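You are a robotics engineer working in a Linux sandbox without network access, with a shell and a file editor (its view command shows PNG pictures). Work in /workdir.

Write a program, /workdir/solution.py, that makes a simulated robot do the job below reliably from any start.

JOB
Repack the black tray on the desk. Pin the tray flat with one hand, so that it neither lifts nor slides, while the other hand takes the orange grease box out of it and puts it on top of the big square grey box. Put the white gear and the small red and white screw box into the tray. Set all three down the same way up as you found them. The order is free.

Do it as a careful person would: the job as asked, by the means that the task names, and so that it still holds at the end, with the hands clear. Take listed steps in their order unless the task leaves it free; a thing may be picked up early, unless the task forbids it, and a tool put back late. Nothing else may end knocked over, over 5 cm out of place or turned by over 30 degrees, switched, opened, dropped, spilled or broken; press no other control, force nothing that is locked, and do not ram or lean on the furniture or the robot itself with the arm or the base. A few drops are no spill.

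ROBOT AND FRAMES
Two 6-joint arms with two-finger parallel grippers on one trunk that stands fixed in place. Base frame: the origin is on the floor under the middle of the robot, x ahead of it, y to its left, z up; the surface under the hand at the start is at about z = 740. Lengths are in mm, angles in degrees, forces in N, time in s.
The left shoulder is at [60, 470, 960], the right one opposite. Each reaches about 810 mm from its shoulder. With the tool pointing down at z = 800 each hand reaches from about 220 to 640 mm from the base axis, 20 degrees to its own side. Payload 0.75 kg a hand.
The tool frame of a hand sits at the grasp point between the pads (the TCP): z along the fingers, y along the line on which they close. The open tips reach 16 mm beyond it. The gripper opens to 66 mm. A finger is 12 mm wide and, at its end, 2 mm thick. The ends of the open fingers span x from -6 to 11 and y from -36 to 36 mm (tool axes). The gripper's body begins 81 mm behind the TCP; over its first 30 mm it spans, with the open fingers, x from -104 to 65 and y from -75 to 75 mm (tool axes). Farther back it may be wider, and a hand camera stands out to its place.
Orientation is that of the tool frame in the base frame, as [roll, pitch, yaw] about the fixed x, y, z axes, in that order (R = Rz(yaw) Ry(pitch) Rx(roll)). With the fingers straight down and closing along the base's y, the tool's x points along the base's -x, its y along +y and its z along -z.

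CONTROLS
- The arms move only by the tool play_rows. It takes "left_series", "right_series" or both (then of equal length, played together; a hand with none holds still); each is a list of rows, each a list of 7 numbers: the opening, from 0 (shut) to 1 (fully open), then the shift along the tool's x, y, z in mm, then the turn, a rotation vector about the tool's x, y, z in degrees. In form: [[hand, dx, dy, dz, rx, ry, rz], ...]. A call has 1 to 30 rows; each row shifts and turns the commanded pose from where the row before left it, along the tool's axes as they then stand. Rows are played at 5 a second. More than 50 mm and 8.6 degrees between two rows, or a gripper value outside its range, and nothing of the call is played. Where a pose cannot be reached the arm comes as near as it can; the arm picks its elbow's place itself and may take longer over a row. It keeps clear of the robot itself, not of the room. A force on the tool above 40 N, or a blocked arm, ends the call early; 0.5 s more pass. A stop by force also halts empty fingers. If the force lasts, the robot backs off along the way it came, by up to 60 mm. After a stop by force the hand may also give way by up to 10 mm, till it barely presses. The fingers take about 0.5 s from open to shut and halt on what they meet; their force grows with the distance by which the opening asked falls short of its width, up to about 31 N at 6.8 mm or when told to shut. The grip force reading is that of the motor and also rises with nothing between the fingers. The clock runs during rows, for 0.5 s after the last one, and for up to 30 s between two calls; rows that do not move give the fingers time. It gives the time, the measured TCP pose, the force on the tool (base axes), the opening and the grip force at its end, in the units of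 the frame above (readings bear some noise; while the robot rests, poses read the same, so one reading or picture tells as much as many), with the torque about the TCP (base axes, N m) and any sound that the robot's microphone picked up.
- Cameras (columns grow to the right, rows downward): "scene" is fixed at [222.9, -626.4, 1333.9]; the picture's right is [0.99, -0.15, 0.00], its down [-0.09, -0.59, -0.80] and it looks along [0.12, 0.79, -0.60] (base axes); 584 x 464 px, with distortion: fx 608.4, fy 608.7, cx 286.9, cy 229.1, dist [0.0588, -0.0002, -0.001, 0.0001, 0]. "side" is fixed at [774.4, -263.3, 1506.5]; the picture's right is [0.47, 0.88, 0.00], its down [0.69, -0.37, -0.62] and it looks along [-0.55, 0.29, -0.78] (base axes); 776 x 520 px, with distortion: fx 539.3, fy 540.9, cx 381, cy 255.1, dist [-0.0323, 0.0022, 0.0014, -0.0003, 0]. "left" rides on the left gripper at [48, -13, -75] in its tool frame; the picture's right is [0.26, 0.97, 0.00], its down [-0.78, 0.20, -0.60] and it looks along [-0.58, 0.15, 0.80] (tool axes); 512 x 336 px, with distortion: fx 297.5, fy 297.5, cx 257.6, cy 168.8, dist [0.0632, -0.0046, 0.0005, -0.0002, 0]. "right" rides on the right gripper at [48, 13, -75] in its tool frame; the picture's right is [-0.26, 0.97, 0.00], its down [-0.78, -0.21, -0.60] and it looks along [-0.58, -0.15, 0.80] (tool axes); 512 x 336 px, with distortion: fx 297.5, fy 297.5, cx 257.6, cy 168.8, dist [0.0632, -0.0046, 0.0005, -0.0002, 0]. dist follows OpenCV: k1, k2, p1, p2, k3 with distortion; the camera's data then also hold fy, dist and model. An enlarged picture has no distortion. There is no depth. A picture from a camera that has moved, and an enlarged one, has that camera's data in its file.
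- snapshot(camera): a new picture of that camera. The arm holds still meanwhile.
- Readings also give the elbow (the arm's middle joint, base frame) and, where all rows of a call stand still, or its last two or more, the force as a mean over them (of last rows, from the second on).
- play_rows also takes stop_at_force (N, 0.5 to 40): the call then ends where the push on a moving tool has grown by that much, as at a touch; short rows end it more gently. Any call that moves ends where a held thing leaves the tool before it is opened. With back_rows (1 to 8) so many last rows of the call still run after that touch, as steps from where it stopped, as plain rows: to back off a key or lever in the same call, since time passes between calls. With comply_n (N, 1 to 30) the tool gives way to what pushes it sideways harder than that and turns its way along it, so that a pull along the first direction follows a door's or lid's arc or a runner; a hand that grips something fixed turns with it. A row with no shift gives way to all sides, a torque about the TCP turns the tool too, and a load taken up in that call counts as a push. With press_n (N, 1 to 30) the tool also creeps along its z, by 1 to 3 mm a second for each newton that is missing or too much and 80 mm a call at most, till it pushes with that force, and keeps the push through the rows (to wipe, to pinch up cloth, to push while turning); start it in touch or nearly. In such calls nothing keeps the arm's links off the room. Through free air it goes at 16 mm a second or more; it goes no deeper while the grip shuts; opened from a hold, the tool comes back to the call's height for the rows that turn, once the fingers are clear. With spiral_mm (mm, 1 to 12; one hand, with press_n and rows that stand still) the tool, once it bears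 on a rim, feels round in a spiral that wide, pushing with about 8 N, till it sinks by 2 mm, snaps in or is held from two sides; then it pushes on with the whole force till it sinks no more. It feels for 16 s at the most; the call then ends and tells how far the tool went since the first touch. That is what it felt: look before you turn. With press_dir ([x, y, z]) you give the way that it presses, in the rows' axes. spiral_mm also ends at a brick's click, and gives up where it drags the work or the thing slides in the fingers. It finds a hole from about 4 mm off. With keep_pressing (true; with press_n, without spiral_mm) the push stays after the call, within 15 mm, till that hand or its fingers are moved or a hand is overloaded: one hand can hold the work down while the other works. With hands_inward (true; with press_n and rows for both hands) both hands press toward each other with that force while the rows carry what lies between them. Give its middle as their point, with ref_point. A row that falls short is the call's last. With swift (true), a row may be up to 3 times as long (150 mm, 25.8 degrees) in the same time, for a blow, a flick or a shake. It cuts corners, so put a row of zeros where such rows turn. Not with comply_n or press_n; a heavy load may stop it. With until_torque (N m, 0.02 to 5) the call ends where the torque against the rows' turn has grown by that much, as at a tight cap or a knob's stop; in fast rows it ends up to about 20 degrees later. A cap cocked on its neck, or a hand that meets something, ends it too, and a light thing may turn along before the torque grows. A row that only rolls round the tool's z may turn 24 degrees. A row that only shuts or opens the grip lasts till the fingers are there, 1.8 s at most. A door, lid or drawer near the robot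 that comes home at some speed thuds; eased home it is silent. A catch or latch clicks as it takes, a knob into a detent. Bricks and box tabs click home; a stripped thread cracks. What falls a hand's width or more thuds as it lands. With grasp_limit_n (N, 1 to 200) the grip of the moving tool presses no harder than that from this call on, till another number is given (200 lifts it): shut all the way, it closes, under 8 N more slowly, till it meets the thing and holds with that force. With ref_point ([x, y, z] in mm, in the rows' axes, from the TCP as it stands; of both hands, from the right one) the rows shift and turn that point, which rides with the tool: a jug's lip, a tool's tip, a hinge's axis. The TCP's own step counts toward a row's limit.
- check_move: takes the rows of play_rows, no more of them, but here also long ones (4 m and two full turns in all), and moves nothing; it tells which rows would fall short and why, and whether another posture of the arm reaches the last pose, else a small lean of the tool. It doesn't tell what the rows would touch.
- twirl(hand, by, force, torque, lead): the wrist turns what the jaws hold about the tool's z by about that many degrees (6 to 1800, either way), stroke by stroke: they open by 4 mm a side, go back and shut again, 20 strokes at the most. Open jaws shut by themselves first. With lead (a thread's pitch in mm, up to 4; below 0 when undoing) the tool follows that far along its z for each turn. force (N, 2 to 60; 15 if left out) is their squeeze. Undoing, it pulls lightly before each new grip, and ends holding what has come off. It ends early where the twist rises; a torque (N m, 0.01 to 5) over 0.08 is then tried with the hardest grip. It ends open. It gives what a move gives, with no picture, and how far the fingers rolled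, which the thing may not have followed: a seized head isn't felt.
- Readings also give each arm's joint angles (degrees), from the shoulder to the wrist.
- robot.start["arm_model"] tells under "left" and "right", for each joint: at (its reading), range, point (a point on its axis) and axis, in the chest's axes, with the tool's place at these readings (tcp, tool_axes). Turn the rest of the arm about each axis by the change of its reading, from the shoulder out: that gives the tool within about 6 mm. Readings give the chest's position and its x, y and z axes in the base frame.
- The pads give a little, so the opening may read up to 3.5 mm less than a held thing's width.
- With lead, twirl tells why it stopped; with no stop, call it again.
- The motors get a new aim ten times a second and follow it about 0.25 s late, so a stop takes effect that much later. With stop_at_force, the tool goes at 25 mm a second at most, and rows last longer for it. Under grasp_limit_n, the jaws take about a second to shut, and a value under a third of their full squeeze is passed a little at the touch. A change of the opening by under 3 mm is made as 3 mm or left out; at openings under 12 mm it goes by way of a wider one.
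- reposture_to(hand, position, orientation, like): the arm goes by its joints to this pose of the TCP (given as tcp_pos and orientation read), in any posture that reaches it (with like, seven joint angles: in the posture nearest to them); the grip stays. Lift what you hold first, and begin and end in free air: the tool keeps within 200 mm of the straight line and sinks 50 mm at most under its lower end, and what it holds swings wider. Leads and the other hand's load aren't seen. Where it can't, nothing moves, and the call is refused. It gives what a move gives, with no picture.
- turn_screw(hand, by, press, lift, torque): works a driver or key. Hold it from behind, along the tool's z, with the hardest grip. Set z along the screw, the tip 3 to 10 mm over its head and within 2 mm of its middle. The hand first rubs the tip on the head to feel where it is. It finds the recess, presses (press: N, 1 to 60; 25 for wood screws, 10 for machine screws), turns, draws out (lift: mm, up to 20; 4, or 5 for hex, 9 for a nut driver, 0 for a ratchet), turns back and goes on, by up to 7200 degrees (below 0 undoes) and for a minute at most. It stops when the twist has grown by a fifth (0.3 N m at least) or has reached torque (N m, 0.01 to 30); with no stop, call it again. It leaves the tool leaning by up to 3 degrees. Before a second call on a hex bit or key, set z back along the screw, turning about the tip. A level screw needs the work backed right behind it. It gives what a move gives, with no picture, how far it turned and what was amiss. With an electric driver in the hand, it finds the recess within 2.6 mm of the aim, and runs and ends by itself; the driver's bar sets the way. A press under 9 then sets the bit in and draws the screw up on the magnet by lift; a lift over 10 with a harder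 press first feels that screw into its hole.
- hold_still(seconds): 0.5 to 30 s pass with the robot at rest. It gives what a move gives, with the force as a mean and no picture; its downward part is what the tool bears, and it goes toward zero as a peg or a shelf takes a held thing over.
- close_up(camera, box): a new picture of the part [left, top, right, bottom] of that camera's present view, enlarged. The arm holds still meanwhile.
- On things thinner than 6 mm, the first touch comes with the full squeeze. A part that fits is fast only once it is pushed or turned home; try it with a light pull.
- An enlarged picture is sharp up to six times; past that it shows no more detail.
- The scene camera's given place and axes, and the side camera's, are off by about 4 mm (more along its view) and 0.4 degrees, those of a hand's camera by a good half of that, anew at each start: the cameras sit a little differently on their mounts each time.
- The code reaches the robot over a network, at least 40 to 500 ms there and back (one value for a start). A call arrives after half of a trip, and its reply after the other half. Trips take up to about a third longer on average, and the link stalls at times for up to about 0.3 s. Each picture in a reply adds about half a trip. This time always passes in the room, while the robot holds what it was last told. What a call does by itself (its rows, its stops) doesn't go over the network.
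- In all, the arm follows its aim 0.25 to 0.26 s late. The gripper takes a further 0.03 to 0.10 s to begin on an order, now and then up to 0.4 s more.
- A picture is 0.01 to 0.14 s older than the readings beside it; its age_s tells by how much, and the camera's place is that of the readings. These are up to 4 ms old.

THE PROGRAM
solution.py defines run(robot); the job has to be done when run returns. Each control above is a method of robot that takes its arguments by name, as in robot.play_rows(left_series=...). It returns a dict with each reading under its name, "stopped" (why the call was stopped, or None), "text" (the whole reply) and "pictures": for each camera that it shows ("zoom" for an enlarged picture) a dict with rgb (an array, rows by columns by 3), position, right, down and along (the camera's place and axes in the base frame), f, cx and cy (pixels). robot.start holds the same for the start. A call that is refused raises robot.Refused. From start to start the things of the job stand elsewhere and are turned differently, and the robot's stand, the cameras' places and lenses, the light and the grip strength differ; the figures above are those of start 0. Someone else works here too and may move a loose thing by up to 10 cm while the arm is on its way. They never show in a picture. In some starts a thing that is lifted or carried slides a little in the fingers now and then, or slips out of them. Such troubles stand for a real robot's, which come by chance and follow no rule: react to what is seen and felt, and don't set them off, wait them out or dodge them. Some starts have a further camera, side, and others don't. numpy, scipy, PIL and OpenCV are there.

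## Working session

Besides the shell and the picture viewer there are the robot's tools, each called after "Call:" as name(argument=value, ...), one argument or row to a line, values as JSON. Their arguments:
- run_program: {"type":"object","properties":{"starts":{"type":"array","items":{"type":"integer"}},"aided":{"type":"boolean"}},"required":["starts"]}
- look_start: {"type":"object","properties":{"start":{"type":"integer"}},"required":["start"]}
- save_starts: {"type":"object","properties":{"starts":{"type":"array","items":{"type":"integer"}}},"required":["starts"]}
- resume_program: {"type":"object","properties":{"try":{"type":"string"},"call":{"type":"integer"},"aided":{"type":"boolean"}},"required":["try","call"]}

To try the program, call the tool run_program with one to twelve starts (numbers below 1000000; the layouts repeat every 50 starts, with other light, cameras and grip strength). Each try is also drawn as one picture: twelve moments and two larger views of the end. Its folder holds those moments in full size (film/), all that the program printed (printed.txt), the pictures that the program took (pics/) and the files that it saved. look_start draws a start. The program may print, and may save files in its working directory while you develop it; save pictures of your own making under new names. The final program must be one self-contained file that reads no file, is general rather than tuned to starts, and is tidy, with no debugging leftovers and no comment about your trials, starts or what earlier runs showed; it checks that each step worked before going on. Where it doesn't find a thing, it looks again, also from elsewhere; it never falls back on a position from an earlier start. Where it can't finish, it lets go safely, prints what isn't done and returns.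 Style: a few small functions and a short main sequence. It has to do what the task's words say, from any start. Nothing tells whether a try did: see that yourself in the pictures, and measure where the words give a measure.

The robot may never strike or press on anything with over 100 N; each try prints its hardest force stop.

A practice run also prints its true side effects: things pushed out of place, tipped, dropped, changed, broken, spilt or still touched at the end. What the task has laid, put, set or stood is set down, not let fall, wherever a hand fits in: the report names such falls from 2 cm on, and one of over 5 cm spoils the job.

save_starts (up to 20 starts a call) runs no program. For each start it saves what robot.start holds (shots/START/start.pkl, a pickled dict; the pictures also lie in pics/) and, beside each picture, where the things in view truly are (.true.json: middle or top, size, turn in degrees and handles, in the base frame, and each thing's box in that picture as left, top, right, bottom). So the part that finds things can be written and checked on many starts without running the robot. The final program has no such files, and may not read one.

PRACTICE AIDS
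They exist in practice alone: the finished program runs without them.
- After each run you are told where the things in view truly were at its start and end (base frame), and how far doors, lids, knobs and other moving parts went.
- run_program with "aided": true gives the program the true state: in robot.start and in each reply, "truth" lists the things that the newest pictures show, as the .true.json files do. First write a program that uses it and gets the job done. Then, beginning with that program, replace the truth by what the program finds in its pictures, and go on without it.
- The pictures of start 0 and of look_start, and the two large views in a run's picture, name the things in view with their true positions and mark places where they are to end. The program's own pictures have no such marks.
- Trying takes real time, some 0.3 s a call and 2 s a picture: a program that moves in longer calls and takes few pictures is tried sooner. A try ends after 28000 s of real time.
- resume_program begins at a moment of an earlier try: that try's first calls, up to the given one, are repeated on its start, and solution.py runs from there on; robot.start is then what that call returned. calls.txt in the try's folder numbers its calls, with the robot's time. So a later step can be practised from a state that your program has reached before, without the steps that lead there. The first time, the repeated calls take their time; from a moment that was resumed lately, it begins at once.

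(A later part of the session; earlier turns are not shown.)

```bash
cd /workdir/dev; ls -la . p; cat build.sh; cat p/a_geo.py
```

```text
.:
total 146392
drwxr-xr-x 3 agent agent      4096 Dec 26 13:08 .
drwxr-xr-x 7 agent agent      4096 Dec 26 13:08 ..
-rw-r--r-- 1 agent agent 119562890 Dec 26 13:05 acc.pkl
-rw-r--r-- 1 agent agent       263 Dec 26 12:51 build.sh
-rw-r--r-- 1 agent agent      1703 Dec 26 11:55 cols.py
-rw-r--r-- 1 agent agent      2631 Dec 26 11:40 exp1.py
-rw-r--r-- 1 agent agent      5992 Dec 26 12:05 exp2.py
-rw-r--r-- 1 agent agent      4798 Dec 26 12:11 exp3.py
-rw-r--r-- 1 agent agent      2477 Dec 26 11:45 feas.py
-rw-r--r-- 1 agent agent       670 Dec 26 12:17 fr.py
-rw-r--r-- 1 agent agent    480166 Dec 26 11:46 grease.pkl
-rw-r--r-- 1 agent agent      1104 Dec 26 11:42 grip.py
-rw-r--r-- 1 agent agent      3959 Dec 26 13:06 hooks.py
-rw-r--r-- 1 agent agent    480166 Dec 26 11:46 hotend.pkl
-rw-r--r-- 1 agent agent      3452 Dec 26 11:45 kin.py
-rw-r--r-- 1 agent agent      1899 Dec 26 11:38 lib.py
-rw-r--r-- 1 agent agent     41039 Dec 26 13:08 main.py
-rw-r--r-- 1 agent agent      5124 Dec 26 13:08 mock.py
-rw-r--r-- 1 agent agent   4283253 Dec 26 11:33 odd.png
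drwxr-xr-x 2 agent agent      4096 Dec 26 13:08 p
-rw-r--r-- 1 agent agent    480166 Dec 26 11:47 printed.pkl
-rw-r--r-- 1 agent agent       646 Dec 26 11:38 room.py
-rw-r--r-- 1 agent agent    480166 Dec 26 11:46 screw.pkl
-rw-r--r-- 1 agent agent       409 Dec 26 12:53 sheet.py
-rw-r--r-- 1 agent agent   3783385 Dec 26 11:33 sheet0.png
-rw-r--r-- 1 agent agent   3769841 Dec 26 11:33 sheet1.png
-rw-r--r-- 1 agent agent   3703115 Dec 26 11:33 sheet2.png
-rw-r--r-- 1 agent agent   3849495 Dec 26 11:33 sheet3.png
-rw-r--r-- 1 agent agent      1580 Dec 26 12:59 t_acc.py
-rw-r--r-- 1 agent agent       763 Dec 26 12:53 t_acc2.py
-rw-r--r-- 1 agent agent      1828 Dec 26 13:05 t_acc3.py
-rw-r--r-- 1 agent agent       579 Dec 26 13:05 t_acc4.py
-rw-r--r-- 1 agent agent      1646 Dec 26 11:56 t_coarse.py
-rw-r--r-- 1 agent agent      1334 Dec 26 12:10 t_fit.py
-rw-r--r-- 1 agent agent       895 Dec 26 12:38 t_p2.py
-rw-r--r-- 1 agent agent      2625 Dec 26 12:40 t_plan.py
-rw-r--r-- 1 agent agent       845 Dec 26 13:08 t_start.py
-rw-r--r-- 1 agent agent       697 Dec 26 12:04 t_tray.py
-rw-r--r-- 1 agent agent       987 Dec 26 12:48 t_vis.py
-rw-r--r-- 1 agent agent    480166 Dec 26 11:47 tool.pkl
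-rw-r--r-- 1 agent agent      1454 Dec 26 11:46 tops.py
-rw-r--r-- 1 agent agent    942635 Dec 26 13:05 v.png
-rw-r--r-- 1 agent agent   3621754 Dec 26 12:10 v12.png
-rw-r--r-- 1 agent agent   3754858 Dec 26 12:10 v2.png
-rw-r--r-- 1 agent agent      8925 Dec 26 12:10 vis.py
-rw-r--r-- 1 agent agent      6257 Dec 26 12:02 vis_ncc.py

p:
total 60
drwxr-xr-x 2 agent agent  4096 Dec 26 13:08 .
drwxr-xr-x 3 agent agent  4096 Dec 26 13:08 ..
-rw-r--r-- 1 agent agent  4510 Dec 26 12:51 a_geo.py
-rw-r--r-- 1 agent agent 12476 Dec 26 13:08 b_vis.py
-rw-r--r-- 1 agent agent  7893 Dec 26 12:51 c_arm.py
-rw-r--r-- 1 agent agent  8602 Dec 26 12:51 d_plan.py
-rw-r--r-- 1 agent agent  7558 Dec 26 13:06 e_job.py
cd /workdir/dev; cat p/a_geo.py p/b_vis.py p/c_arm.py p/d_plan.py p/e_job.py > main.py
if [ "$1" = clean ]; then cp main.py ../solution.py; else cat main.py hooks.py > ../solution.py; fi
python -m py_compile ../solution.py && wc -l main.py; rm -rf ../__pycache__
"""Repack the tray: pin it, move the grease box onto the grey box, put the gear and the screw box in.

Lengths are in mm, angles in degrees. A pose of a hand is [x, y, z, heading, lean, tilt]: the
fingers hang down, close across the heading, and swing toward the heading by the tilt.
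"""
from copy import deepcopy
from dataclasses import dataclass, replace

import cv2
import numpy as np
from scipy.spatial.distance import cdist
from scipy.spatial.transform import Rotation

DESK = 740.
OPEN = 66.
UP = np.array([0, 0, 1., 0, 0, 0])


class Setback(Exception):
    """A step did not work."""


# ---------------------------------------------------------------- shapes

def rot(axes, *angles):
    """Rotation matrices for turns about the named axes in a row; the angles may be arrays."""
    R = np.eye(3)
    for axis, angle in zip(axes, angles):
        K = np.cross(np.eye(3), np.eye(3)['XYZ'.index(axis)])
        a = np.radians(angle)[..., None, None]
        R = R @ (np.eye(3) + np.sin(a) * K + (1 - np.cos(a)) * (K @ K))
    return R


def tool_axes(pose):
    return rot('ZXY', pose[..., 3], pose[..., 4], 180 - pose[..., 5])


def wrap(angle, period=360):
    return (angle + period / 2) % period - period / 2


def grid(*values):
    """All combinations of the values, one to a row."""
    return np.stack(np.meshgrid(*values, indexing='ij'), -1).reshape(-1, len(values)).astype(float)


@dataclass
class Block:
    """An upright prism with rounded corners, hollow if it has a wall."""
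    size: tuple
    x: float = 0.
    y: float = 0.
    foot: float = DESK
    yaw: float = 0.
    corner: float = 0.
    wall: float = 0.
    name: str = ''

    @property
    def top(self):
        return self.foot + self.size[2]

    def place(self, points):
        """From its own axes to the base frame."""
        return points @ rot('Z', self.yaw).T + [self.x, self.y, self.foot]

    def corners(self):
        return grid([-.5, 0, .5], [-.5, 0, .5], [0, 1]) * self.size

    def outside(self, p):
        """How far points lie outside its footprint."""
        q = np.abs((p[..., :2] - [self.x, self.y]) @ rot('Z', self.yaw)[:2, :2])
        u, v = (q[..., k] - self.size[k] / 2 + self.corner for k in range(2))
        return np.hypot(np.maximum(u, 0), np.maximum(v, 0)) + np.minimum(np.maximum(u, v), 0) - self.corner

    def distance(self, p):
        u = np.abs(self.outside(p) + self.wall / 2) - self.wall / 2 if self.wall else self.outside(p)
        v = np.maximum(self.foot - p[..., 2], p[..., 2] - self.top)
        return np.hypot(np.maximum(u, 0), np.maximum(v, 0)) + np.minimum(np.maximum(u, v), 0)


@dataclass
class Balls:
    centres: np.ndarray
    radii: np.ndarray
    name: str = 'arm'

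    def grown(self, margin):
        return replace(self, radii=self.radii + margin)

    def distance(self, p):
        radii = np.broadcast_to(self.radii, self.centres.shape[:-1]).ravel()
        return (cdist(p.reshape(-1, 3), self.centres.reshape(-1, 3)) - radii).min(1).reshape(p.shape[:-1])


TRAY, GREASE, GREY, SCREWS, GEAR = 'tray', 'grease box', 'grey box', 'screw box', 'gear'
SHAPES = {TRAY: Block((195, 170, 32), corner=10, wall=4),
          GREASE: Block((40, 100, 34), foot=DESK + 4),
          GREY: Block((115, 115, 40)),
          SCREWS: Block((70, 50, 25), foot=DESK + 3),
          GEAR: Block((52, 52, 12), foot=DESK + 3, corner=26)}


def furniture(tray):
    """Zones to keep out of. The robot's stand varies, so most are measured from the tray."""
    def zone(x0, x1, y0, y1, top, corner=0, foot=DESK):
        return Block((x1 - x0, y1 - y0, top - foot), tray.x + (x0 + x1) / 2, tray.y + (y0 + y1) / 2, foot, 0, corner)
    return [Block((3000, 3000, 100), foot=DESK - 100),                  # desk
            Block((440, 1230, 55), -35, 0, 780),                        # the robot's platform
            zone(-58, 330, 125, 470, 1300),                             # printer
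            zone(-95, -45, 155, 190, 1110, foot=980),                   # its handle
            zone(-75, 345, 108, 480, 785),                              # its plinth
            zone(107, 313, -140, 66, 905, 103),                         # whisky stand
            zone(150, 270, -97, 23, 1130, 60),                          # decanter
            zone(-190, -20, -508, -338, 960, 85),                       # plush cat: head,
            zone(-200, 75, -1000, -358, 900, 80),                       # body
            zone(-250, -145, -443, -318, 790, 40)]                      # and paw
```

```bash
cd /workdir/dev; cat p/b_vis.py
```

```text
# ---------------------------------------------------------------- seeing

# The upper faces as patches (half width, from, to, colour), and the mix of colours that shows each best.
FACES = {GREY: [(58, -58, 58, (212, 200, 180)), (58, 26, 58, (142, 146, 150)), (47, 32, 49, (190, 190, 190)),
                (49, -15, 15, (100, 95, 88)), (44, -46, -28, (180, 170, 153))],
         GREASE: [(20, -50, 50, (232, 155, 80)), (20, 22, 50, (243, 130, 52)), (17, -6, 6, (125, 90, 55)),
                  (15, -38, -25, (205, 140, 78))],
         SCREWS: [(35, -25, 25, (245, 240, 230)), (35, 11, 25, (210, 100, 95)), (20, -8, 8, (125, 122, 118)),
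                  (25, -19, -12, (210, 205, 197))],
         GEAR: [(26, -26, 26, (225, 218, 205))],
         TRAY: [(98, -85, 85, (48, 45, 45))]}
MIXES = {GREY: (0, .5, .5), GREASE: (1, 0, -.5), SCREWS: (0, 1, 0), GEAR: (0, .5, .5), TRAY: (1, 0, 0)}
SYMMETRY = {GREY: 90, GREASE: 180, SCREWS: 180, GEAR: 30, TRAY: 180}
SLOTS = {name: np.arange(6) + 6 * k for k, name in enumerate(['scene', 'side', 'left', 'right', *SHAPES])}


class World:
    """One Gaussian over the errors of the cameras and the poses of the things: a turn and a shift for each."""

    def __init__(self):
        self.mean = np.zeros(6 * len(SLOTS))
        self.cov = np.diag(np.r_[np.repeat([.4, 4, .4, 4, 3, 5, 3, 5], 3), np.ones(6 * len(SHAPES))]**2)
        self.known = set()

    def error(self, camera, state=None):
        state = (self.mean if state is None else state)[SLOTS[camera]]
        return Rotation.from_rotvec(state[:3], degrees=True).as_matrix(), state[3:]

    def thing(self, name, state=None):
        yaw, x, y, foot = (self.mean if state is None else state)[SLOTS[name][2:]]
        return replace(SHAPES[name], x=x, y=y, foot=foot, yaw=yaw, name=name)

    def things(self, but=None):
        return [self.thing(name) for name in SHAPES if name in self.known and name != but]

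    def put(self, thing, doubt):
        """Forget what was known of a thing, and believe it to be here."""
        slot = SLOTS[thing.name]
        self.mean[slot] = 0, 0, thing.yaw, thing.x, thing.y, thing.foot
        self.cov[slot], self.cov[:, slot] = 0, 0
        self.cov[slot, slot] = np.array([1, 1, doubt, doubt, doubt, .7])**2
        self.known.add(thing.name)

    def drift(self, hand, degrees):
        """A hand's error changes as its joints turn."""
        self.cov[SLOTS[hand], SLOTS[hand]] += np.repeat([1., 9], 3) * min(degrees / 50, 1.5)


class View:
    """A picture, with the parts of the robot that may stand in its way."""

    def __init__(self, world, camera, picture, pivot, hiding):
        self.world, self.camera, self.picture, self.pivot = world, camera, picture, pivot
        gain = np.clip(225 / np.percentile(picture['rgb'][..., 0], 98), 1, 1.4)
        self.image = cv2.GaussianBlur((picture['rgb'] * gain).astype(np.float32), (0, 0), .7)
        self.hiding = Balls(self.local(np.vstack([b.centres for b in hiding])), np.hstack([b.radii for b in hiding]) + 1.5)

    def frame(self, state=None):
        turn, shift = self.world.error(self.camera, state)
        axes = np.array([self.picture[key] for key in ('right', 'down', 'along')]).T
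        return turn @ (self.picture['position'] - self.pivot) + self.pivot + shift, turn @ axes

    def local(self, points, state=None):
        eye, axes = self.frame(state)
        return (points - eye) @ axes

    def pixels(self, points, state=None):
        p, lens = self.local(points, state), self.picture
        u = p[..., :2] / np.maximum(p[..., 2:], 1)
        r = np.minimum((u * u).sum(-1, keepdims=True), 3)
        return u * (1 + lens['dist'][0] * r + lens['dist'][1] * r * r) * [lens['f'], lens['fy']] + [lens['cx'], lens['cy']]

    def colours(self, pixels):
        flat = pixels.reshape(len(pixels), -1, 2).astype(np.float32)
        return cv2.remap(self.image, flat, None, cv2.INTER_LINEAR, borderMode=cv2.BORDER_REPLICATE).reshape(*pixels.shape[:-1], 3)

    def shows(self, points, blocks=(), state=None):
        """Which points are in the picture and hidden neither by the robot nor by the blocks."""
        u, rays = self.pixels(points, state), self.local(points, state)
        seen = ((u > 3) & (u < np.array(self.image.shape[1::-1]) - 4)).all(-1)
        far = np.linalg.norm(rays, axis=-1, keepdims=True)
        centres, radii = self.hiding.centres, self.hiding.radii
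        ahead = rays / far @ centres.T
        seen &= ~(((centres**2).sum(1) - ahead**2 < radii**2) & (ahead > radii) & (ahead < far)).any(-1)
        back = (self.frame(state)[0] - points) / far
        for block in blocks:
            seen &= block.distance(points + np.multiply.outer(np.arange(3, 90, 3), back)).min(0) > -.2
        return seen


def smear(image, kernel):
    return cv2.filter2D(image.astype(np.float32), -1, kernel.astype(np.float32), borderType=cv2.BORDER_CONSTANT)


def slopes(rgb, name):
    return np.dstack(np.gradient(cv2.GaussianBlur(np.sqrt(np.abs(rgb @ MIXES[name])), (0, 0), .8)))


def paint(name, points):
    """How a thing and its surroundings look from above, at points in its own axes."""
    rgb = np.zeros(points.shape)
    for half, low, high, colour in FACES[name]:
        rgb[(np.abs(points[..., 0]) <= half) & (points[..., 1] >= low) & (points[..., 1] <= high)] = colour
    rgb[SHAPES[name].outside(points) > -2.5 * (name == GEAR)] = (125, 90, 65) if name == TRAY else (80, 70, 60)
    return rgb


def search(view, thing, reach):
    """Match a thing's upper face against the picture as if seen from above; yields the best places."""
    def square(half):
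        return grid(*[np.arange(-half, half + 1) * 3] * 2, 0).reshape(2 * half + 1, -1, 3)
    name, rim = thing.name, int(np.hypot(*thing.size[:2]) / 6) + 3
    ground, patch, directions = square(int(reach / 3) + rim) + [thing.x, thing.y, 0], square(rim), 0
    for z in (thing.foot, thing.top) if name == TRAY else (thing.top,):
        rgb, seen = view.colours(view.pixels(ground + [0, 0, z])), view.shows(ground + [0, 0, z])[..., None]
        slope = slopes(rgb, name)
        directions = directions + seen * slope / np.hypot(np.linalg.norm(slope, axis=-1, keepdims=True), .25)
    core = np.linalg.norm(patch, axis=-1) < min(thing.size[:2]) / 2.2
    mean = np.abs(smear(rgb * seen, core) / (smear(seen, core)[..., None] + 1e-3))
    cast = np.log((mean + 25) / (paint(name, patch)[core].mean(0) + 25))
    likeness = np.exp(-cast.var(-1) / .25**2 - (cast.mean(-1) / .8)**2)
    yaws = {GEAR: [0], TRAY: np.arange(0, 180, 3)}.get(name, np.arange(0, 360, 7.5))
    scores = []
    for yaw in yaws:
        pattern = slopes(paint(name, patch @ rot('Z', yaw)), name)
        pattern /= np.linalg.norm(pattern, axis=-1).sum()
        scores.append(likeness * sum(smear(directions[..., k], pattern[..., k]) for k in range(2)))
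    scores, ground = np.array(scores)[:, rim:-rim, rim:-rim], ground[rim:-rim, rim:-rim]
    for _ in range(3):
        k, i, j = np.unravel_index(scores.argmax(), scores.shape)
        search.score = scores[k, i, j]
        if scores[k, i, j] > .35:
            yield replace(thing, x=ground[i, j, 0], y=ground[i, j, 1], yaw=yaws[k])
        scores[:, np.linalg.norm(ground - ground[i, j], axis=-1) < 20] = 0


def edges(thing):
    """Short pieces of a thing's upper and lower outline, in its own axes."""
    if thing.name == GEAR:
        angles = (np.arange(0, 390, 30)[:, None] + [-10, -3.5, 3.5, 10]).ravel()[:49]
        lines = [np.resize([20.5, 26, 26, 20.5], (49, 1)) * rot('Z', angles)[..., 0]]
    else:
        halves = [(thing.size[k % 2] / 2, thing.size[1 - k % 2] / 2 - thing.corner) for k in range(4)]
        lines = [np.linspace([a, -b, 0], [a, b, 0], int(b / 5) + 1) @ rot('Z', -90 * k) for k, (a, b) in enumerate(halves)]
    pieces = np.vstack([np.stack([line[:-1], line[1:]], 1) for line in lines])
    return np.vstack([pieces + [0, 0, thing.size[2]], pieces])


def fit(view, world, guess):
    """Pull a thing's outline onto the picture's edges. Gives the share that fits and the new mean and covariance."""
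    name, pieces = guess.name, edges(guess)
    free = np.r_[SLOTS[view.camera], SLOTS[name][2:]]
    prior, state = np.linalg.inv(world.cov), world.mean.copy()
    state[SLOTS[name][3:5]] = guess.x, guess.y
    state[SLOTS[name][2]] += wrap(guess.yaw - state[SLOTS[name][2]], SYMMETRY[name])

    def middles(state):
        return view.pixels(world.thing(name, state).place(pieces.mean(1)), state)
    for span in np.array([9, 6, 4, 2.5, 2]) * (.6 if name == GEAR else 1):
        thing = world.thing(name, state)
        points = thing.place(pieces)
        seen = view.shows(points.mean(1), [thing, *world.things(but=name)], state)
        start, end = np.moveaxis(view.pixels(points, state), 1, 0)
        normals = (end - start)[:, ::-1] * [1, -1] / (np.linalg.norm(end - start, axis=1, keepdims=True) + 1e-9)
        scale = view.picture['f'] / np.linalg.norm(view.local(points.mean((0, 1)), state))
        offsets = np.linspace(-1.5, 1.5, 41) * max(span * scale, 2)
        across = normals[:, None, None]
        strips = np.linspace(start, end, 9, axis=1)[:, 1:-1, None] + offsets[:, None] * across
        step = np.sqrt(view.colours(strips + .8 * across)) - np.sqrt(view.colours(strips - .8 * across))
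        strength = np.linalg.norm(step.mean(1), axis=-1)
        peaks = (strength >= np.roll(strength, 1, 1)) & (strength >= np.roll(strength, -1, 1))
        best = (peaks * np.sqrt(strength) * np.exp(-(1.2 * offsets / offsets[-1])**2)).argmax(1)
        trust = seen * np.clip(strength[np.arange(len(best)), best] / 1.2, 0, 1)**2
        goals, noise = (start + end) / 2 + offsets[best, None] * normals, max(span * scale / 3, .7)
        for _ in range(3):
            now, J = middles(state), np.zeros((len(pieces), len(state)))
            miss = ((goals - now) * normals).sum(1)
            for k in free:
                J[:, k] = ((middles(state + .05 * (np.arange(len(state)) == k)) - now) * normals).sum(1) / .05
            weights = trust / (noise**2 + miss**2) / 3
            cov = np.linalg.inv(J.T * weights @ J + prior)
            state = state + cov @ (J.T * weights @ miss - prior @ (state - world.mean))
    hits = trust * (np.abs(miss) < max(scale, 1))
    fit.dbg = (start, end, seen, hits)
    return hits.sum() / max(seen.sum(), len(pieces) / 4), state, cov


def mismatch(view, world, name, state):
    """How much the colours on a thing's upper face differ from its print, whichever way round it is."""
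    thing, shape = world.thing(name, state), SHAPES[name]
    points = grid(*(np.arange(-side / 2, side / 2, 1.5) for side in shape.size[:2]), 0).reshape(-1, int(np.ceil(shape.size[1] / 1.5)), 3)
    face = thing.place(points + [0, 0, shape.wall or shape.size[2]])
    seen = view.shows(face, world.things(but=name) + [thing], state) & (shape.outside(points) < -2 - shape.corner / 5)
    if seen.mean() < .15:
        return 1.

    def tones(rgb):
        blurred = cv2.GaussianBlur(np.dstack([rgb, seen]) * seen[..., None].astype(float), (0, 0), 2)[seen]
        return np.log(25 + blurred[:, :3] / blurred[:, 3:])
    actual = tones(view.colours(view.pixels(face, state)))
    differences = [actual - tones(paint(name, points @ rot('Z', yaw))) for yaw in range(0, 360, max(SYMMETRY[name], 90))]
    return min(np.hypot(d.std(), d.mean() / 5) for d in differences)


def recognise(view, thing, reach):
    """Look for a thing within reach of where it is thought to be, and take in what the picture tells."""
    world, name = view.world, thing.name
    for guess in search(view, thing, reach) if reach else [thing]:
        for anew in (False, True)[name not in world.known:]:
            belief = deepcopy(world)
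            if anew:
                belief.put(guess, 40)
            turns = (0, 10, 20) if name == GEAR else (0,)
            share, mean, cov = max((fit(view, belief, replace(guess, yaw=guess.yaw + turn)) for turn in turns), key=lambda f: f[0])
            surprise = (mean - belief.mean) @ np.linalg.solve(belief.cov, mean - belief.mean)
            wrong = mismatch(view, belief, name, mean)
            recognise.dbg.append((getattr(search, 'score', 0) if reach else 0, anew, share, surprise, wrong))
            if share > (.7 if name == GEAR else .6) and surprise < 30 and wrong < (.3 if name == TRAY else .15):
                world.mean, world.cov, world.known = mean, cov, belief.known
                return True
    return False
```

```bash
cd /workdir/dev; cat p/c_arm.py p/d_plan.py
```

```text
# ---------------------------------------------------------------- arms

UPPER_ARM, FOREARM, TOOL, ELBOW_KINK = 305.85, 300., 200., 11.23
JOINT_RANGE = np.array([[-30, -70, 24, -160, 5, -172], [130, 70, 160, 160, 124, 172]])
DEAD_BAND = np.array([.15, 1.15, .45, .17, .22, .17])      # how far each joint trails its command
BLOCKED = 20.                                               # the risk of a pose that hits something
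STILL = [[0.] * 6]


def steps(tcp, axes):
    """The shifts and turns, in the tool's axes, from each pose to the next."""
    back = np.swapaxes(axes[:-1], 1, 2)
    return (back @ np.diff(tcp, axis=0)[..., None])[..., 0], Rotation.from_matrix(back @ axes[1:]).as_rotvec(degrees=True)


class Arm:
    def __init__(self, robot, world, name):
        self.robot, self.world, self.name = robot, world, name
        self.side = 1 if name == 'right' else -1
        self.shoulder = np.array([60., -470 * self.side, 960])
        self.slack, self.opening, self.load = np.zeros(6), OPEN, np.zeros((0, 3))
        self.note(robot.start)

    def note(self, reply):
        """Take in the readings."""
        self.width = reply[self.name + '_gripper_width']
        axes = Rotation.from_euler('xyz', reply[self.name + '_orientation'], degrees=True).as_matrix()
        self.q = self.inverse(np.array(reply[self.name + '_tcp_pos']), axes)

    def forward(self, q):
        """The TCP, the tool's axes and the elbow at these joint angles."""
        waist, shoulder, elbow, roll, pitch, spin = np.moveaxis(q, -1, 0)
        joint = self.shoulder + UPPER_ARM * rot('ZY', self.side * waist, shoulder + ELBOW_KINK)[..., 2]
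        forearm = rot('ZY', self.side * waist, shoulder + elbow)
        axes = forearm @ rot('ZYZ', self.side * roll, pitch, self.side * spin)
        return joint + FOREARM * forearm[..., 2] + TOOL * axes[..., 2], axes, joint

    def inverse(self, tcp, axes):
        def acos(c):
            return np.degrees(np.arccos(np.clip(c, -1, 1)))

        def atan(y, x):
            return self.side * np.degrees(np.arctan2(y, x))
        wrist = tcp - TOOL * axes[..., 2] - self.shoulder
        d = np.linalg.norm(wrist, axis=-1)
        waist = atan(wrist[..., 1], wrist[..., 0])
        shoulder = acos(wrist[..., 2] / d) - acos((UPPER_ARM**2 + d**2 - FOREARM**2) / (2 * UPPER_ARM * d)) - ELBOW_KINK
        elbow = acos((d**2 - UPPER_ARM**2 - FOREARM**2) / (2 * UPPER_ARM * FOREARM)) + ELBOW_KINK
        W = rot('YZ', -shoulder - elbow, -self.side * waist) @ axes
        return np.stack([waist, shoulder, elbow, atan(W[..., 1, 2], W[..., 0, 2]), acos(W[..., 2, 2]),
                         atan(W[..., 2, 1], -W[..., 2, 0])], -1)

    def joints(self, poses):
        """The joint readings at which the hand truly has these poses."""
        turn, shift = self.world.error(self.name)
        return self.inverse(poses[..., :3] - shift, turn.T @ tool_axes(poses))

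    def pose(self):
        """Where the hand truly is."""
        turn, shift = self.world.error(self.name)
        tcp, axes, _ = self.forward(self.q)
        heading, lean, pitch = Rotation.from_matrix(turn @ axes).as_euler('ZXY', degrees=True)
        return self.unwound(np.r_[tcp + shift, heading, lean, wrap(180 - pitch)])

    def unwound(self, poses):
        """The same poses with headings between which the wrist can turn."""
        wrist = poses[..., :3] - TOOL * tool_axes(poses)[..., 2] - self.shoulder
        ahead = np.degrees(np.arctan2(wrist[..., 1], wrist[..., 0]))
        poses = poses.copy()
        poses[..., 3] = ahead + wrap(poses[..., 3] - ahead)
        return poses

    def balls(self, poses, width, load=()):
        """Balls that cover the fingers (the first 24), the hand, its load and the arm."""
        hand = [(a * (4 + .07 * s), b * (width / 2 + 1.5 + .18 * s), 16 - s, 1.5 + .18 * s)
                for s, a, b in grid([2, 12, 24, 38, 55, 72], [-1, 1], [-1, 1])]
        hand += [(x, y, -89, 15) for x, y in grid([-11, 7], np.linspace(-62, 62, 6))]
        hand += [(50, 13 * self.side, -82, 13), (30, 13 * self.side, -86, 9), (-88, -10, -117, 27), (-88, 10, -117, 27),
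                 (-52, 0, -120, 22), (-12, 0, -122, 32), (0, 0, -160, 34), (0, 0, -205, 42)]
        hand = np.array(hand + [(*point, 0) for point in load])
        centres = poses[..., None, :3] + hand[:, :3] @ np.swapaxes(tool_axes(poses), -1, -2)
        tcp, axes, elbow = self.forward(self.joints(poses))
        links = [np.linspace(elbow, end, 6, axis=-2) for end in (tcp - TOOL * axes[..., 2], self.shoulder)]
        return Balls(np.concatenate([centres, *links], -2), np.r_[hand[:, 3], 45, 40, 36, 34, 34, 40, [50] * 6])

    def shape(self):
        return self.balls(self.pose(), self.width)

    def risk(self, poses, width, obstacles, load=()):
        """Near 0 for a pose well clear of obstacles and joint limits, about 1 for each touch."""
        q = self.joints(poses)
        spare = np.minimum(q - JOINT_RANGE[0], JOINT_RANGE[1] - q).min(-1)
        balls = self.balls(poses[spare > 0], width, load)
        gaps = [1.5 * spare[spare > 0]]
        for obstacle in obstacles:
            gap = obstacle.distance(balls.centres) - balls.radii
            gaps += [gap[:, :12].min(1) + 3, gap[:, 12:].min(1) - 3]
        risk = 2 * BLOCKED - spare
        gaps = np.array(gaps)
        risk[spare > 0] = np.where(gaps < 0, BLOCKED - gaps, np.exp(-np.abs(gaps) / 8)).sum(0)
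        return risk

    def send(self, rows, **options):
        for k in range(0, len(rows), 30):
            reply = self.robot.play_rows(**{self.name + '_series': [[self.opening / OPEN, *row] for row in rows[k:k + 30]]}, **options)
            self.note(reply)
            if reply['stopped']:
                raise Setback(f'the {self.name} hand was stopped: {reply["stopped"]}')

    def move(self, corners, step=25, pressing=False):
        """Go straight from corner to corner, at so many mm a row, leading each joint by its dead band."""
        corners = np.vstack([self.pose(), corners])
        path = self.joints(np.linspace(corners[:-1], corners[1:], 80, axis=1).reshape(-1, 6))
        aims = [self.q + self.slack]
        for q, change in zip(path[1:], np.diff(path, axis=0)):
            self.slack = np.clip(self.slack + 8 * change, -DEAD_BAND, DEAD_BAND)
            aims.append(q + self.slack)
        shifts, turns = steps(*self.forward(np.array(aims))[:2])
        rows = np.cumsum(np.r_[0, np.maximum(np.linalg.norm(shifts, axis=1), 4 * np.linalg.norm(turns, axis=1)) / step])
        marks = np.linspace(0, rows[-1], int(rows[-1]) + 2)
        aims = np.array([np.interp(marks, rows, angles) for angles in np.transpose(aims)]).T
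        self.world.drift(self.name, np.abs(path[-1] - path[0]).max())
        self.send(np.hstack(steps(*self.forward(aims)[:2])).tolist() + STILL)
        if pressing:
            self.slack = aims[-1] - self.q

    def settle(self, pose, within):
        """Creep up on a pose until the hand is that near to it."""
        for _ in range(4):
            self.move(pose, 12)
            if np.linalg.norm((self.pose() - pose)[:3] * [1, 1, .5]) < within:
                break

    def touch_down(self, pose, lowest):
        """Sink toward a pose, and by at most so much more, until the hand no longer follows."""
        while (height := self.pose()[2]) > pose[2] - lowest:
            self.move(pose + (height - 8 - pose[2]) * UP, 6, pressing=True)
            if height - self.pose()[2] < 3.5:
                return
        raise Setback(f'the {self.name} hand found nothing to rest on')

    def press_down(self, force):
        """Press straight down, and go on pressing until the hand is moved."""
        down = -tool_axes(self.pose())[2]
        self.send(STILL * 3, press_n=force, press_dir=down.tolist(), keep_pressing=True)

    def grip(self, opening):
        self.opening = opening
        self.send(STILL * 3)


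# ---------------------------------------------------------------- planning

GRIPS = {GREASE: (40, 54, 18), SCREWS: (50, OPEN, 9), GEAR: (50, OPEN, 1.5)}   # width, opening, height of the tips
BAYS = {SCREWS: 42, GEAR: -42}      # how far left of the tray's middle each is best put
RELAY = Block((220, 64, 3), 345, -25, yaw=-60)     # a strip of the desk that both hands reach
HEADROOM = 16                       # between a carried thing and the edge that it passes over
ELBOW_ROOM = 7                      # kept between the arms on top of the usual margin
LIFT = 45
LET_GO = 10                         # how far the fingers open to release


@dataclass
class Plan:
    risk: float
    arm: Arm = None
    grasp: np.ndarray = None
    landing: np.ndarray = None
    pin: np.ndarray = None


def by_risk(option):
    return option.risk


def effort(start, end):
    return np.linalg.norm((end - start) * [1, 1, 1, 1.5, 3, 3], axis=-1)


def route(arm, start, goal, obstacles, width, load=()):
    """The corners of a path, bent at random until it is clear, and its risk."""
    spread = np.outer([0, 1, 1, 0], [50, 50, 10, 25, 0, 0] if len(load) else [60, 60, 50, 30, 0, 12])
    dice = np.random.default_rng(0)
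    inherent = np.linspace(*arm.risk(np.array([start, goal]), width, obstacles, load), 24).clip(0, 3)
    best = np.linspace(start, goal, 4)
    for scale in (0, 1, 1, 1, .6, .6, .3):
        corners = best + scale * spread * dice.normal(size=(40 if scale else 1, 4, 6))
        corners[0] = best
        paths = np.linspace(corners[:, :-1], corners[:, 1:], 8, endpoint=False, axis=2).reshape(-1, 24, 6)
        extra = np.maximum(arm.risk(paths, width, obstacles, load) - inherent, 0)
        flips = np.abs(np.diff(arm.joints(paths), axis=1)).max((1, 2)) > 45
        risk = extra.max(1) + extra.mean(1) + BLOCKED * flips
        k = np.argmin(risk + effort(corners[:, :-1], corners[:, 1:]).sum(1) / 1000)
        best = corners[k]
        if risk[k] < .2:
            break
    return best[1:], risk[k]


def grasps(arm, thing):
    """Poses that take a thing across its narrow side, and how awkward each is."""
    turns = np.arange(0, 360, 30) if thing.corner else np.array([0, 180]) + 90 * (thing.size[1] > thing.size[0])
    slides = [0] if thing.corner else np.linspace(-1, 1, 5) * max(thing.size[:2]) / 5
    asides, leans = ([-3.5, 0, 3.5], [-20, -15, -10, 0, 10, 15, 20]) if thing.name == GREASE else ([0], [0] if thing.corner else [-8, 0, 8])
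    slide, aside, turn, lean, tilt = grid(slides, asides, turns, leans, np.arange(-28, 43, 7)).T
    poses = np.c_[np.zeros((len(turn), 3)), thing.yaw + turn, lean, tilt]
    axes = tool_axes(poses)
    tips = np.c_[slide, aside, GRIPS[thing.name][2] + 5.5 * np.abs(axes[:, 2, 0])]
    poses[:, :3] = thing.place((rot('Z', turn) @ tips[..., None])[..., 0]) - 16 * axes[..., 2]
    return arm.unwound(poses), np.abs(slide) / 150 + np.abs(aside) / 50 + np.abs(lean) / 7 + (tilt / 70)**2


def seat(target):
    """The height at which things stand in or on the target."""
    return target.foot + target.wall if target.wall else target.top


def spots(thing, target, neighbours):
    """Places (x, y, yaw) for a thing in or on the target, and how poor each is."""
    places = grid(*(np.linspace(-.3, .3, 11) * side for side in target.size[:2]), np.arange(0, 360, 15))
    places = np.c_[target.place(places * [1, 1, 0])[:, :2], places[:, 2] + target.yaw]
    rims = places[:, None] + thing.corners()[::2] * (.85 if thing.corner else 1) @ rot('Z', -places[:, 2])
    gaps = np.min([-target.outside(rims) - target.wall] + [other.outside(rims) for other in neighbours], (0, 2))
    if target.wall:
        return places[gaps > 9], (np.exp((9 - gaps) / 5) + ((places[:, 1] - target.y - BAYS[thing.name]) / 35)**2)[gaps > 9]
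    return places[gaps > 2], ((np.hypot(places[:, 0] - target.x, places[:, 1] - target.y) / 40)**2 + (8 - gaps) / 20)[gaps > 2]


def landing(arm, grasp, thing, target, obstacles, heading=None):
    """The risk of the best pose in which to set down a thing taken at the grasp, and that pose."""
    places, poor = spots(thing, target, [other for other in obstacles if other.name in SHAPES and other.name != target.name])
    if not len(places):
        return BLOCKED, grasp
    turn = places[:, 2] - thing.yaw
    poses = np.tile(grasp * [1, 1, 1, 1, 0, 1], (len(places), 1))
    held = (grasp[:3] - [thing.x, thing.y, thing.foot]) @ tool_axes(grasp) @ tool_axes(poses[0]).T
    poses[:, :3] = rot('Z', turn) @ held + np.c_[places[:, :2], np.full(len(places), seat(target))]
    poses[:, 3] += turn
    poses = arm.unwound(poses)
    risk = arm.risk(poses, GRIPS[thing.name][0] + LET_GO, obstacles) + poor + effort(grasp, poses) / 2000
    if heading is not None:
        risk += np.abs(poses[:, 3] - heading) / 20
    return risk.min(), poses[risk.argmin()]


def plan(arms, thing, target, obstacles):
    """The least risky way for one of the arms to take the thing and set it on the target."""
    width, opening, _ = GRIPS[thing.name]
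    options = []
    for arm in arms:
        poses, risk = grasps(arm, thing)
        risk += arm.risk(poses, opening, obstacles)
        risk[risk < BLOCKED] += arm.risk(poses[risk < BLOCKED] + LIFT * UP, opening, obstacles) / 2
        order = np.argsort(risk)[:np.sum(risk < min(risk.min() + 4, BLOCKED))]
        _, kinds = np.unique(poses[order, 5 if thing.corner else 3:].round(), axis=0, return_index=True)
        for k in order[np.sort(kinds)[:12]]:
            more, pose = landing(arm, poses[k], thing, target, obstacles)
            options.append(Plan(risk[k] + more, arm, poses[k], pose))
    best = Plan(BLOCKED)
    for option in sorted(options, key=by_risk)[:5]:
        if option.risk < best.risk:
            load = (thing.place(thing.corners()) - option.grasp[:3]) @ tool_axes(option.grasp)
            above = option.landing + clearance(target) * UP
            option.risk += route(option.arm, option.grasp + LIFT * UP, above, obstacles, width, load)[1]
            best = min(best, option, key=by_risk)
    return best


def clearance(target):
    return max(target.top, DESK + 32) + HEADROOM - seat(target)


def pins(arm, tray):
    """Poses with the shut fingers slanting across the tray's rim, just above it."""
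    poses = []
    angles = [-40, -20, 0, 20, 40], [50, 60], [-80, -40, 0, 40, 80]
    for wall, along, skew, slant, spin in grid(range(4), np.linspace(-1, 1, 9), *angles):
        inward = tray.yaw + 90 * wall
        depth, length = np.roll(tray.size[:2], int(wall)) / 2
        tip = rot('Z', inward) @ [17 - depth, along * (length - 25), 0] + [tray.x, tray.y, tray.top + 6]
        axes = rot('ZYZ', inward + skew, 180 - slant, spin)
        heading, lean, pitch = Rotation.from_matrix(axes).as_euler('ZXY', degrees=True)
        poses.append([*tip - 16 * axes[:, 2], heading, lean, wrap(180 - pitch)])
    return arm.unwound(np.array(poses))


def plan_pinned(taker, pinner, thing, target, tray, obstacles):
    """A pose for one arm on the tray's rim, and a plan for the other that keeps clear of it."""
    poses = pins(pinner, tray)
    risks = pinner.risk(poses, 0, obstacles + [thing])
    poses, risks = poses[risks < BLOCKED], risks[risks < BLOCKED]
    arms = [pinner.balls(pose, 0).grown(ELBOW_ROOM) for pose in poses]
    grasp, risk = grasps(taker, thing)
    risk += taker.risk(grasp, GRIPS[thing.name][1], obstacles)
    good = np.argsort(risk)[:40]
    reach = np.stack([grasp[good], grasp[good] + LIFT * UP])
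    promise = risks + [(risk[good] + taker.risk(reach, GRIPS[thing.name][1], [arm]).sum(0)).min() for arm in arms]
    best = Plan(BLOCKED)
    for rank, k in enumerate(np.argsort(promise)[:20]):
        option = plan([taker], thing, target, obstacles + [arms[k]])
        best = min(best, replace(option, risk=option.risk + risks[k], pin=poses[k]), key=by_risk)
        if best.risk < rank:
            break
    return best


def vantage(arm, thing, distance, obstacles):
    """A pose from which the hand's camera sees a thing between and beyond the fingers."""
    heading, tilt, far = grid(np.arange(-180, 180, 20), [-10, 5, 20], np.array([.8, 1, 1.25]) * distance).T
    poses = np.c_[np.zeros((len(far), 3)), heading, 0 * tilt, tilt]
    seen = [48, 13 * arm.side, -75] + far[:, None] * [-.47, -.12 * arm.side, .87]
    poses[:, :3] = [thing.x, thing.y, thing.top] - (tool_axes(poses) @ seen[..., None])[..., 0]
    poses = arm.unwound(poses)
    risk = arm.risk(poses, OPEN, obstacles) * 3 + effort(arm.pose(), poses) / 600 + np.abs(far / distance - 1) + tilt / 60
    return poses[risk.argmin()]
```

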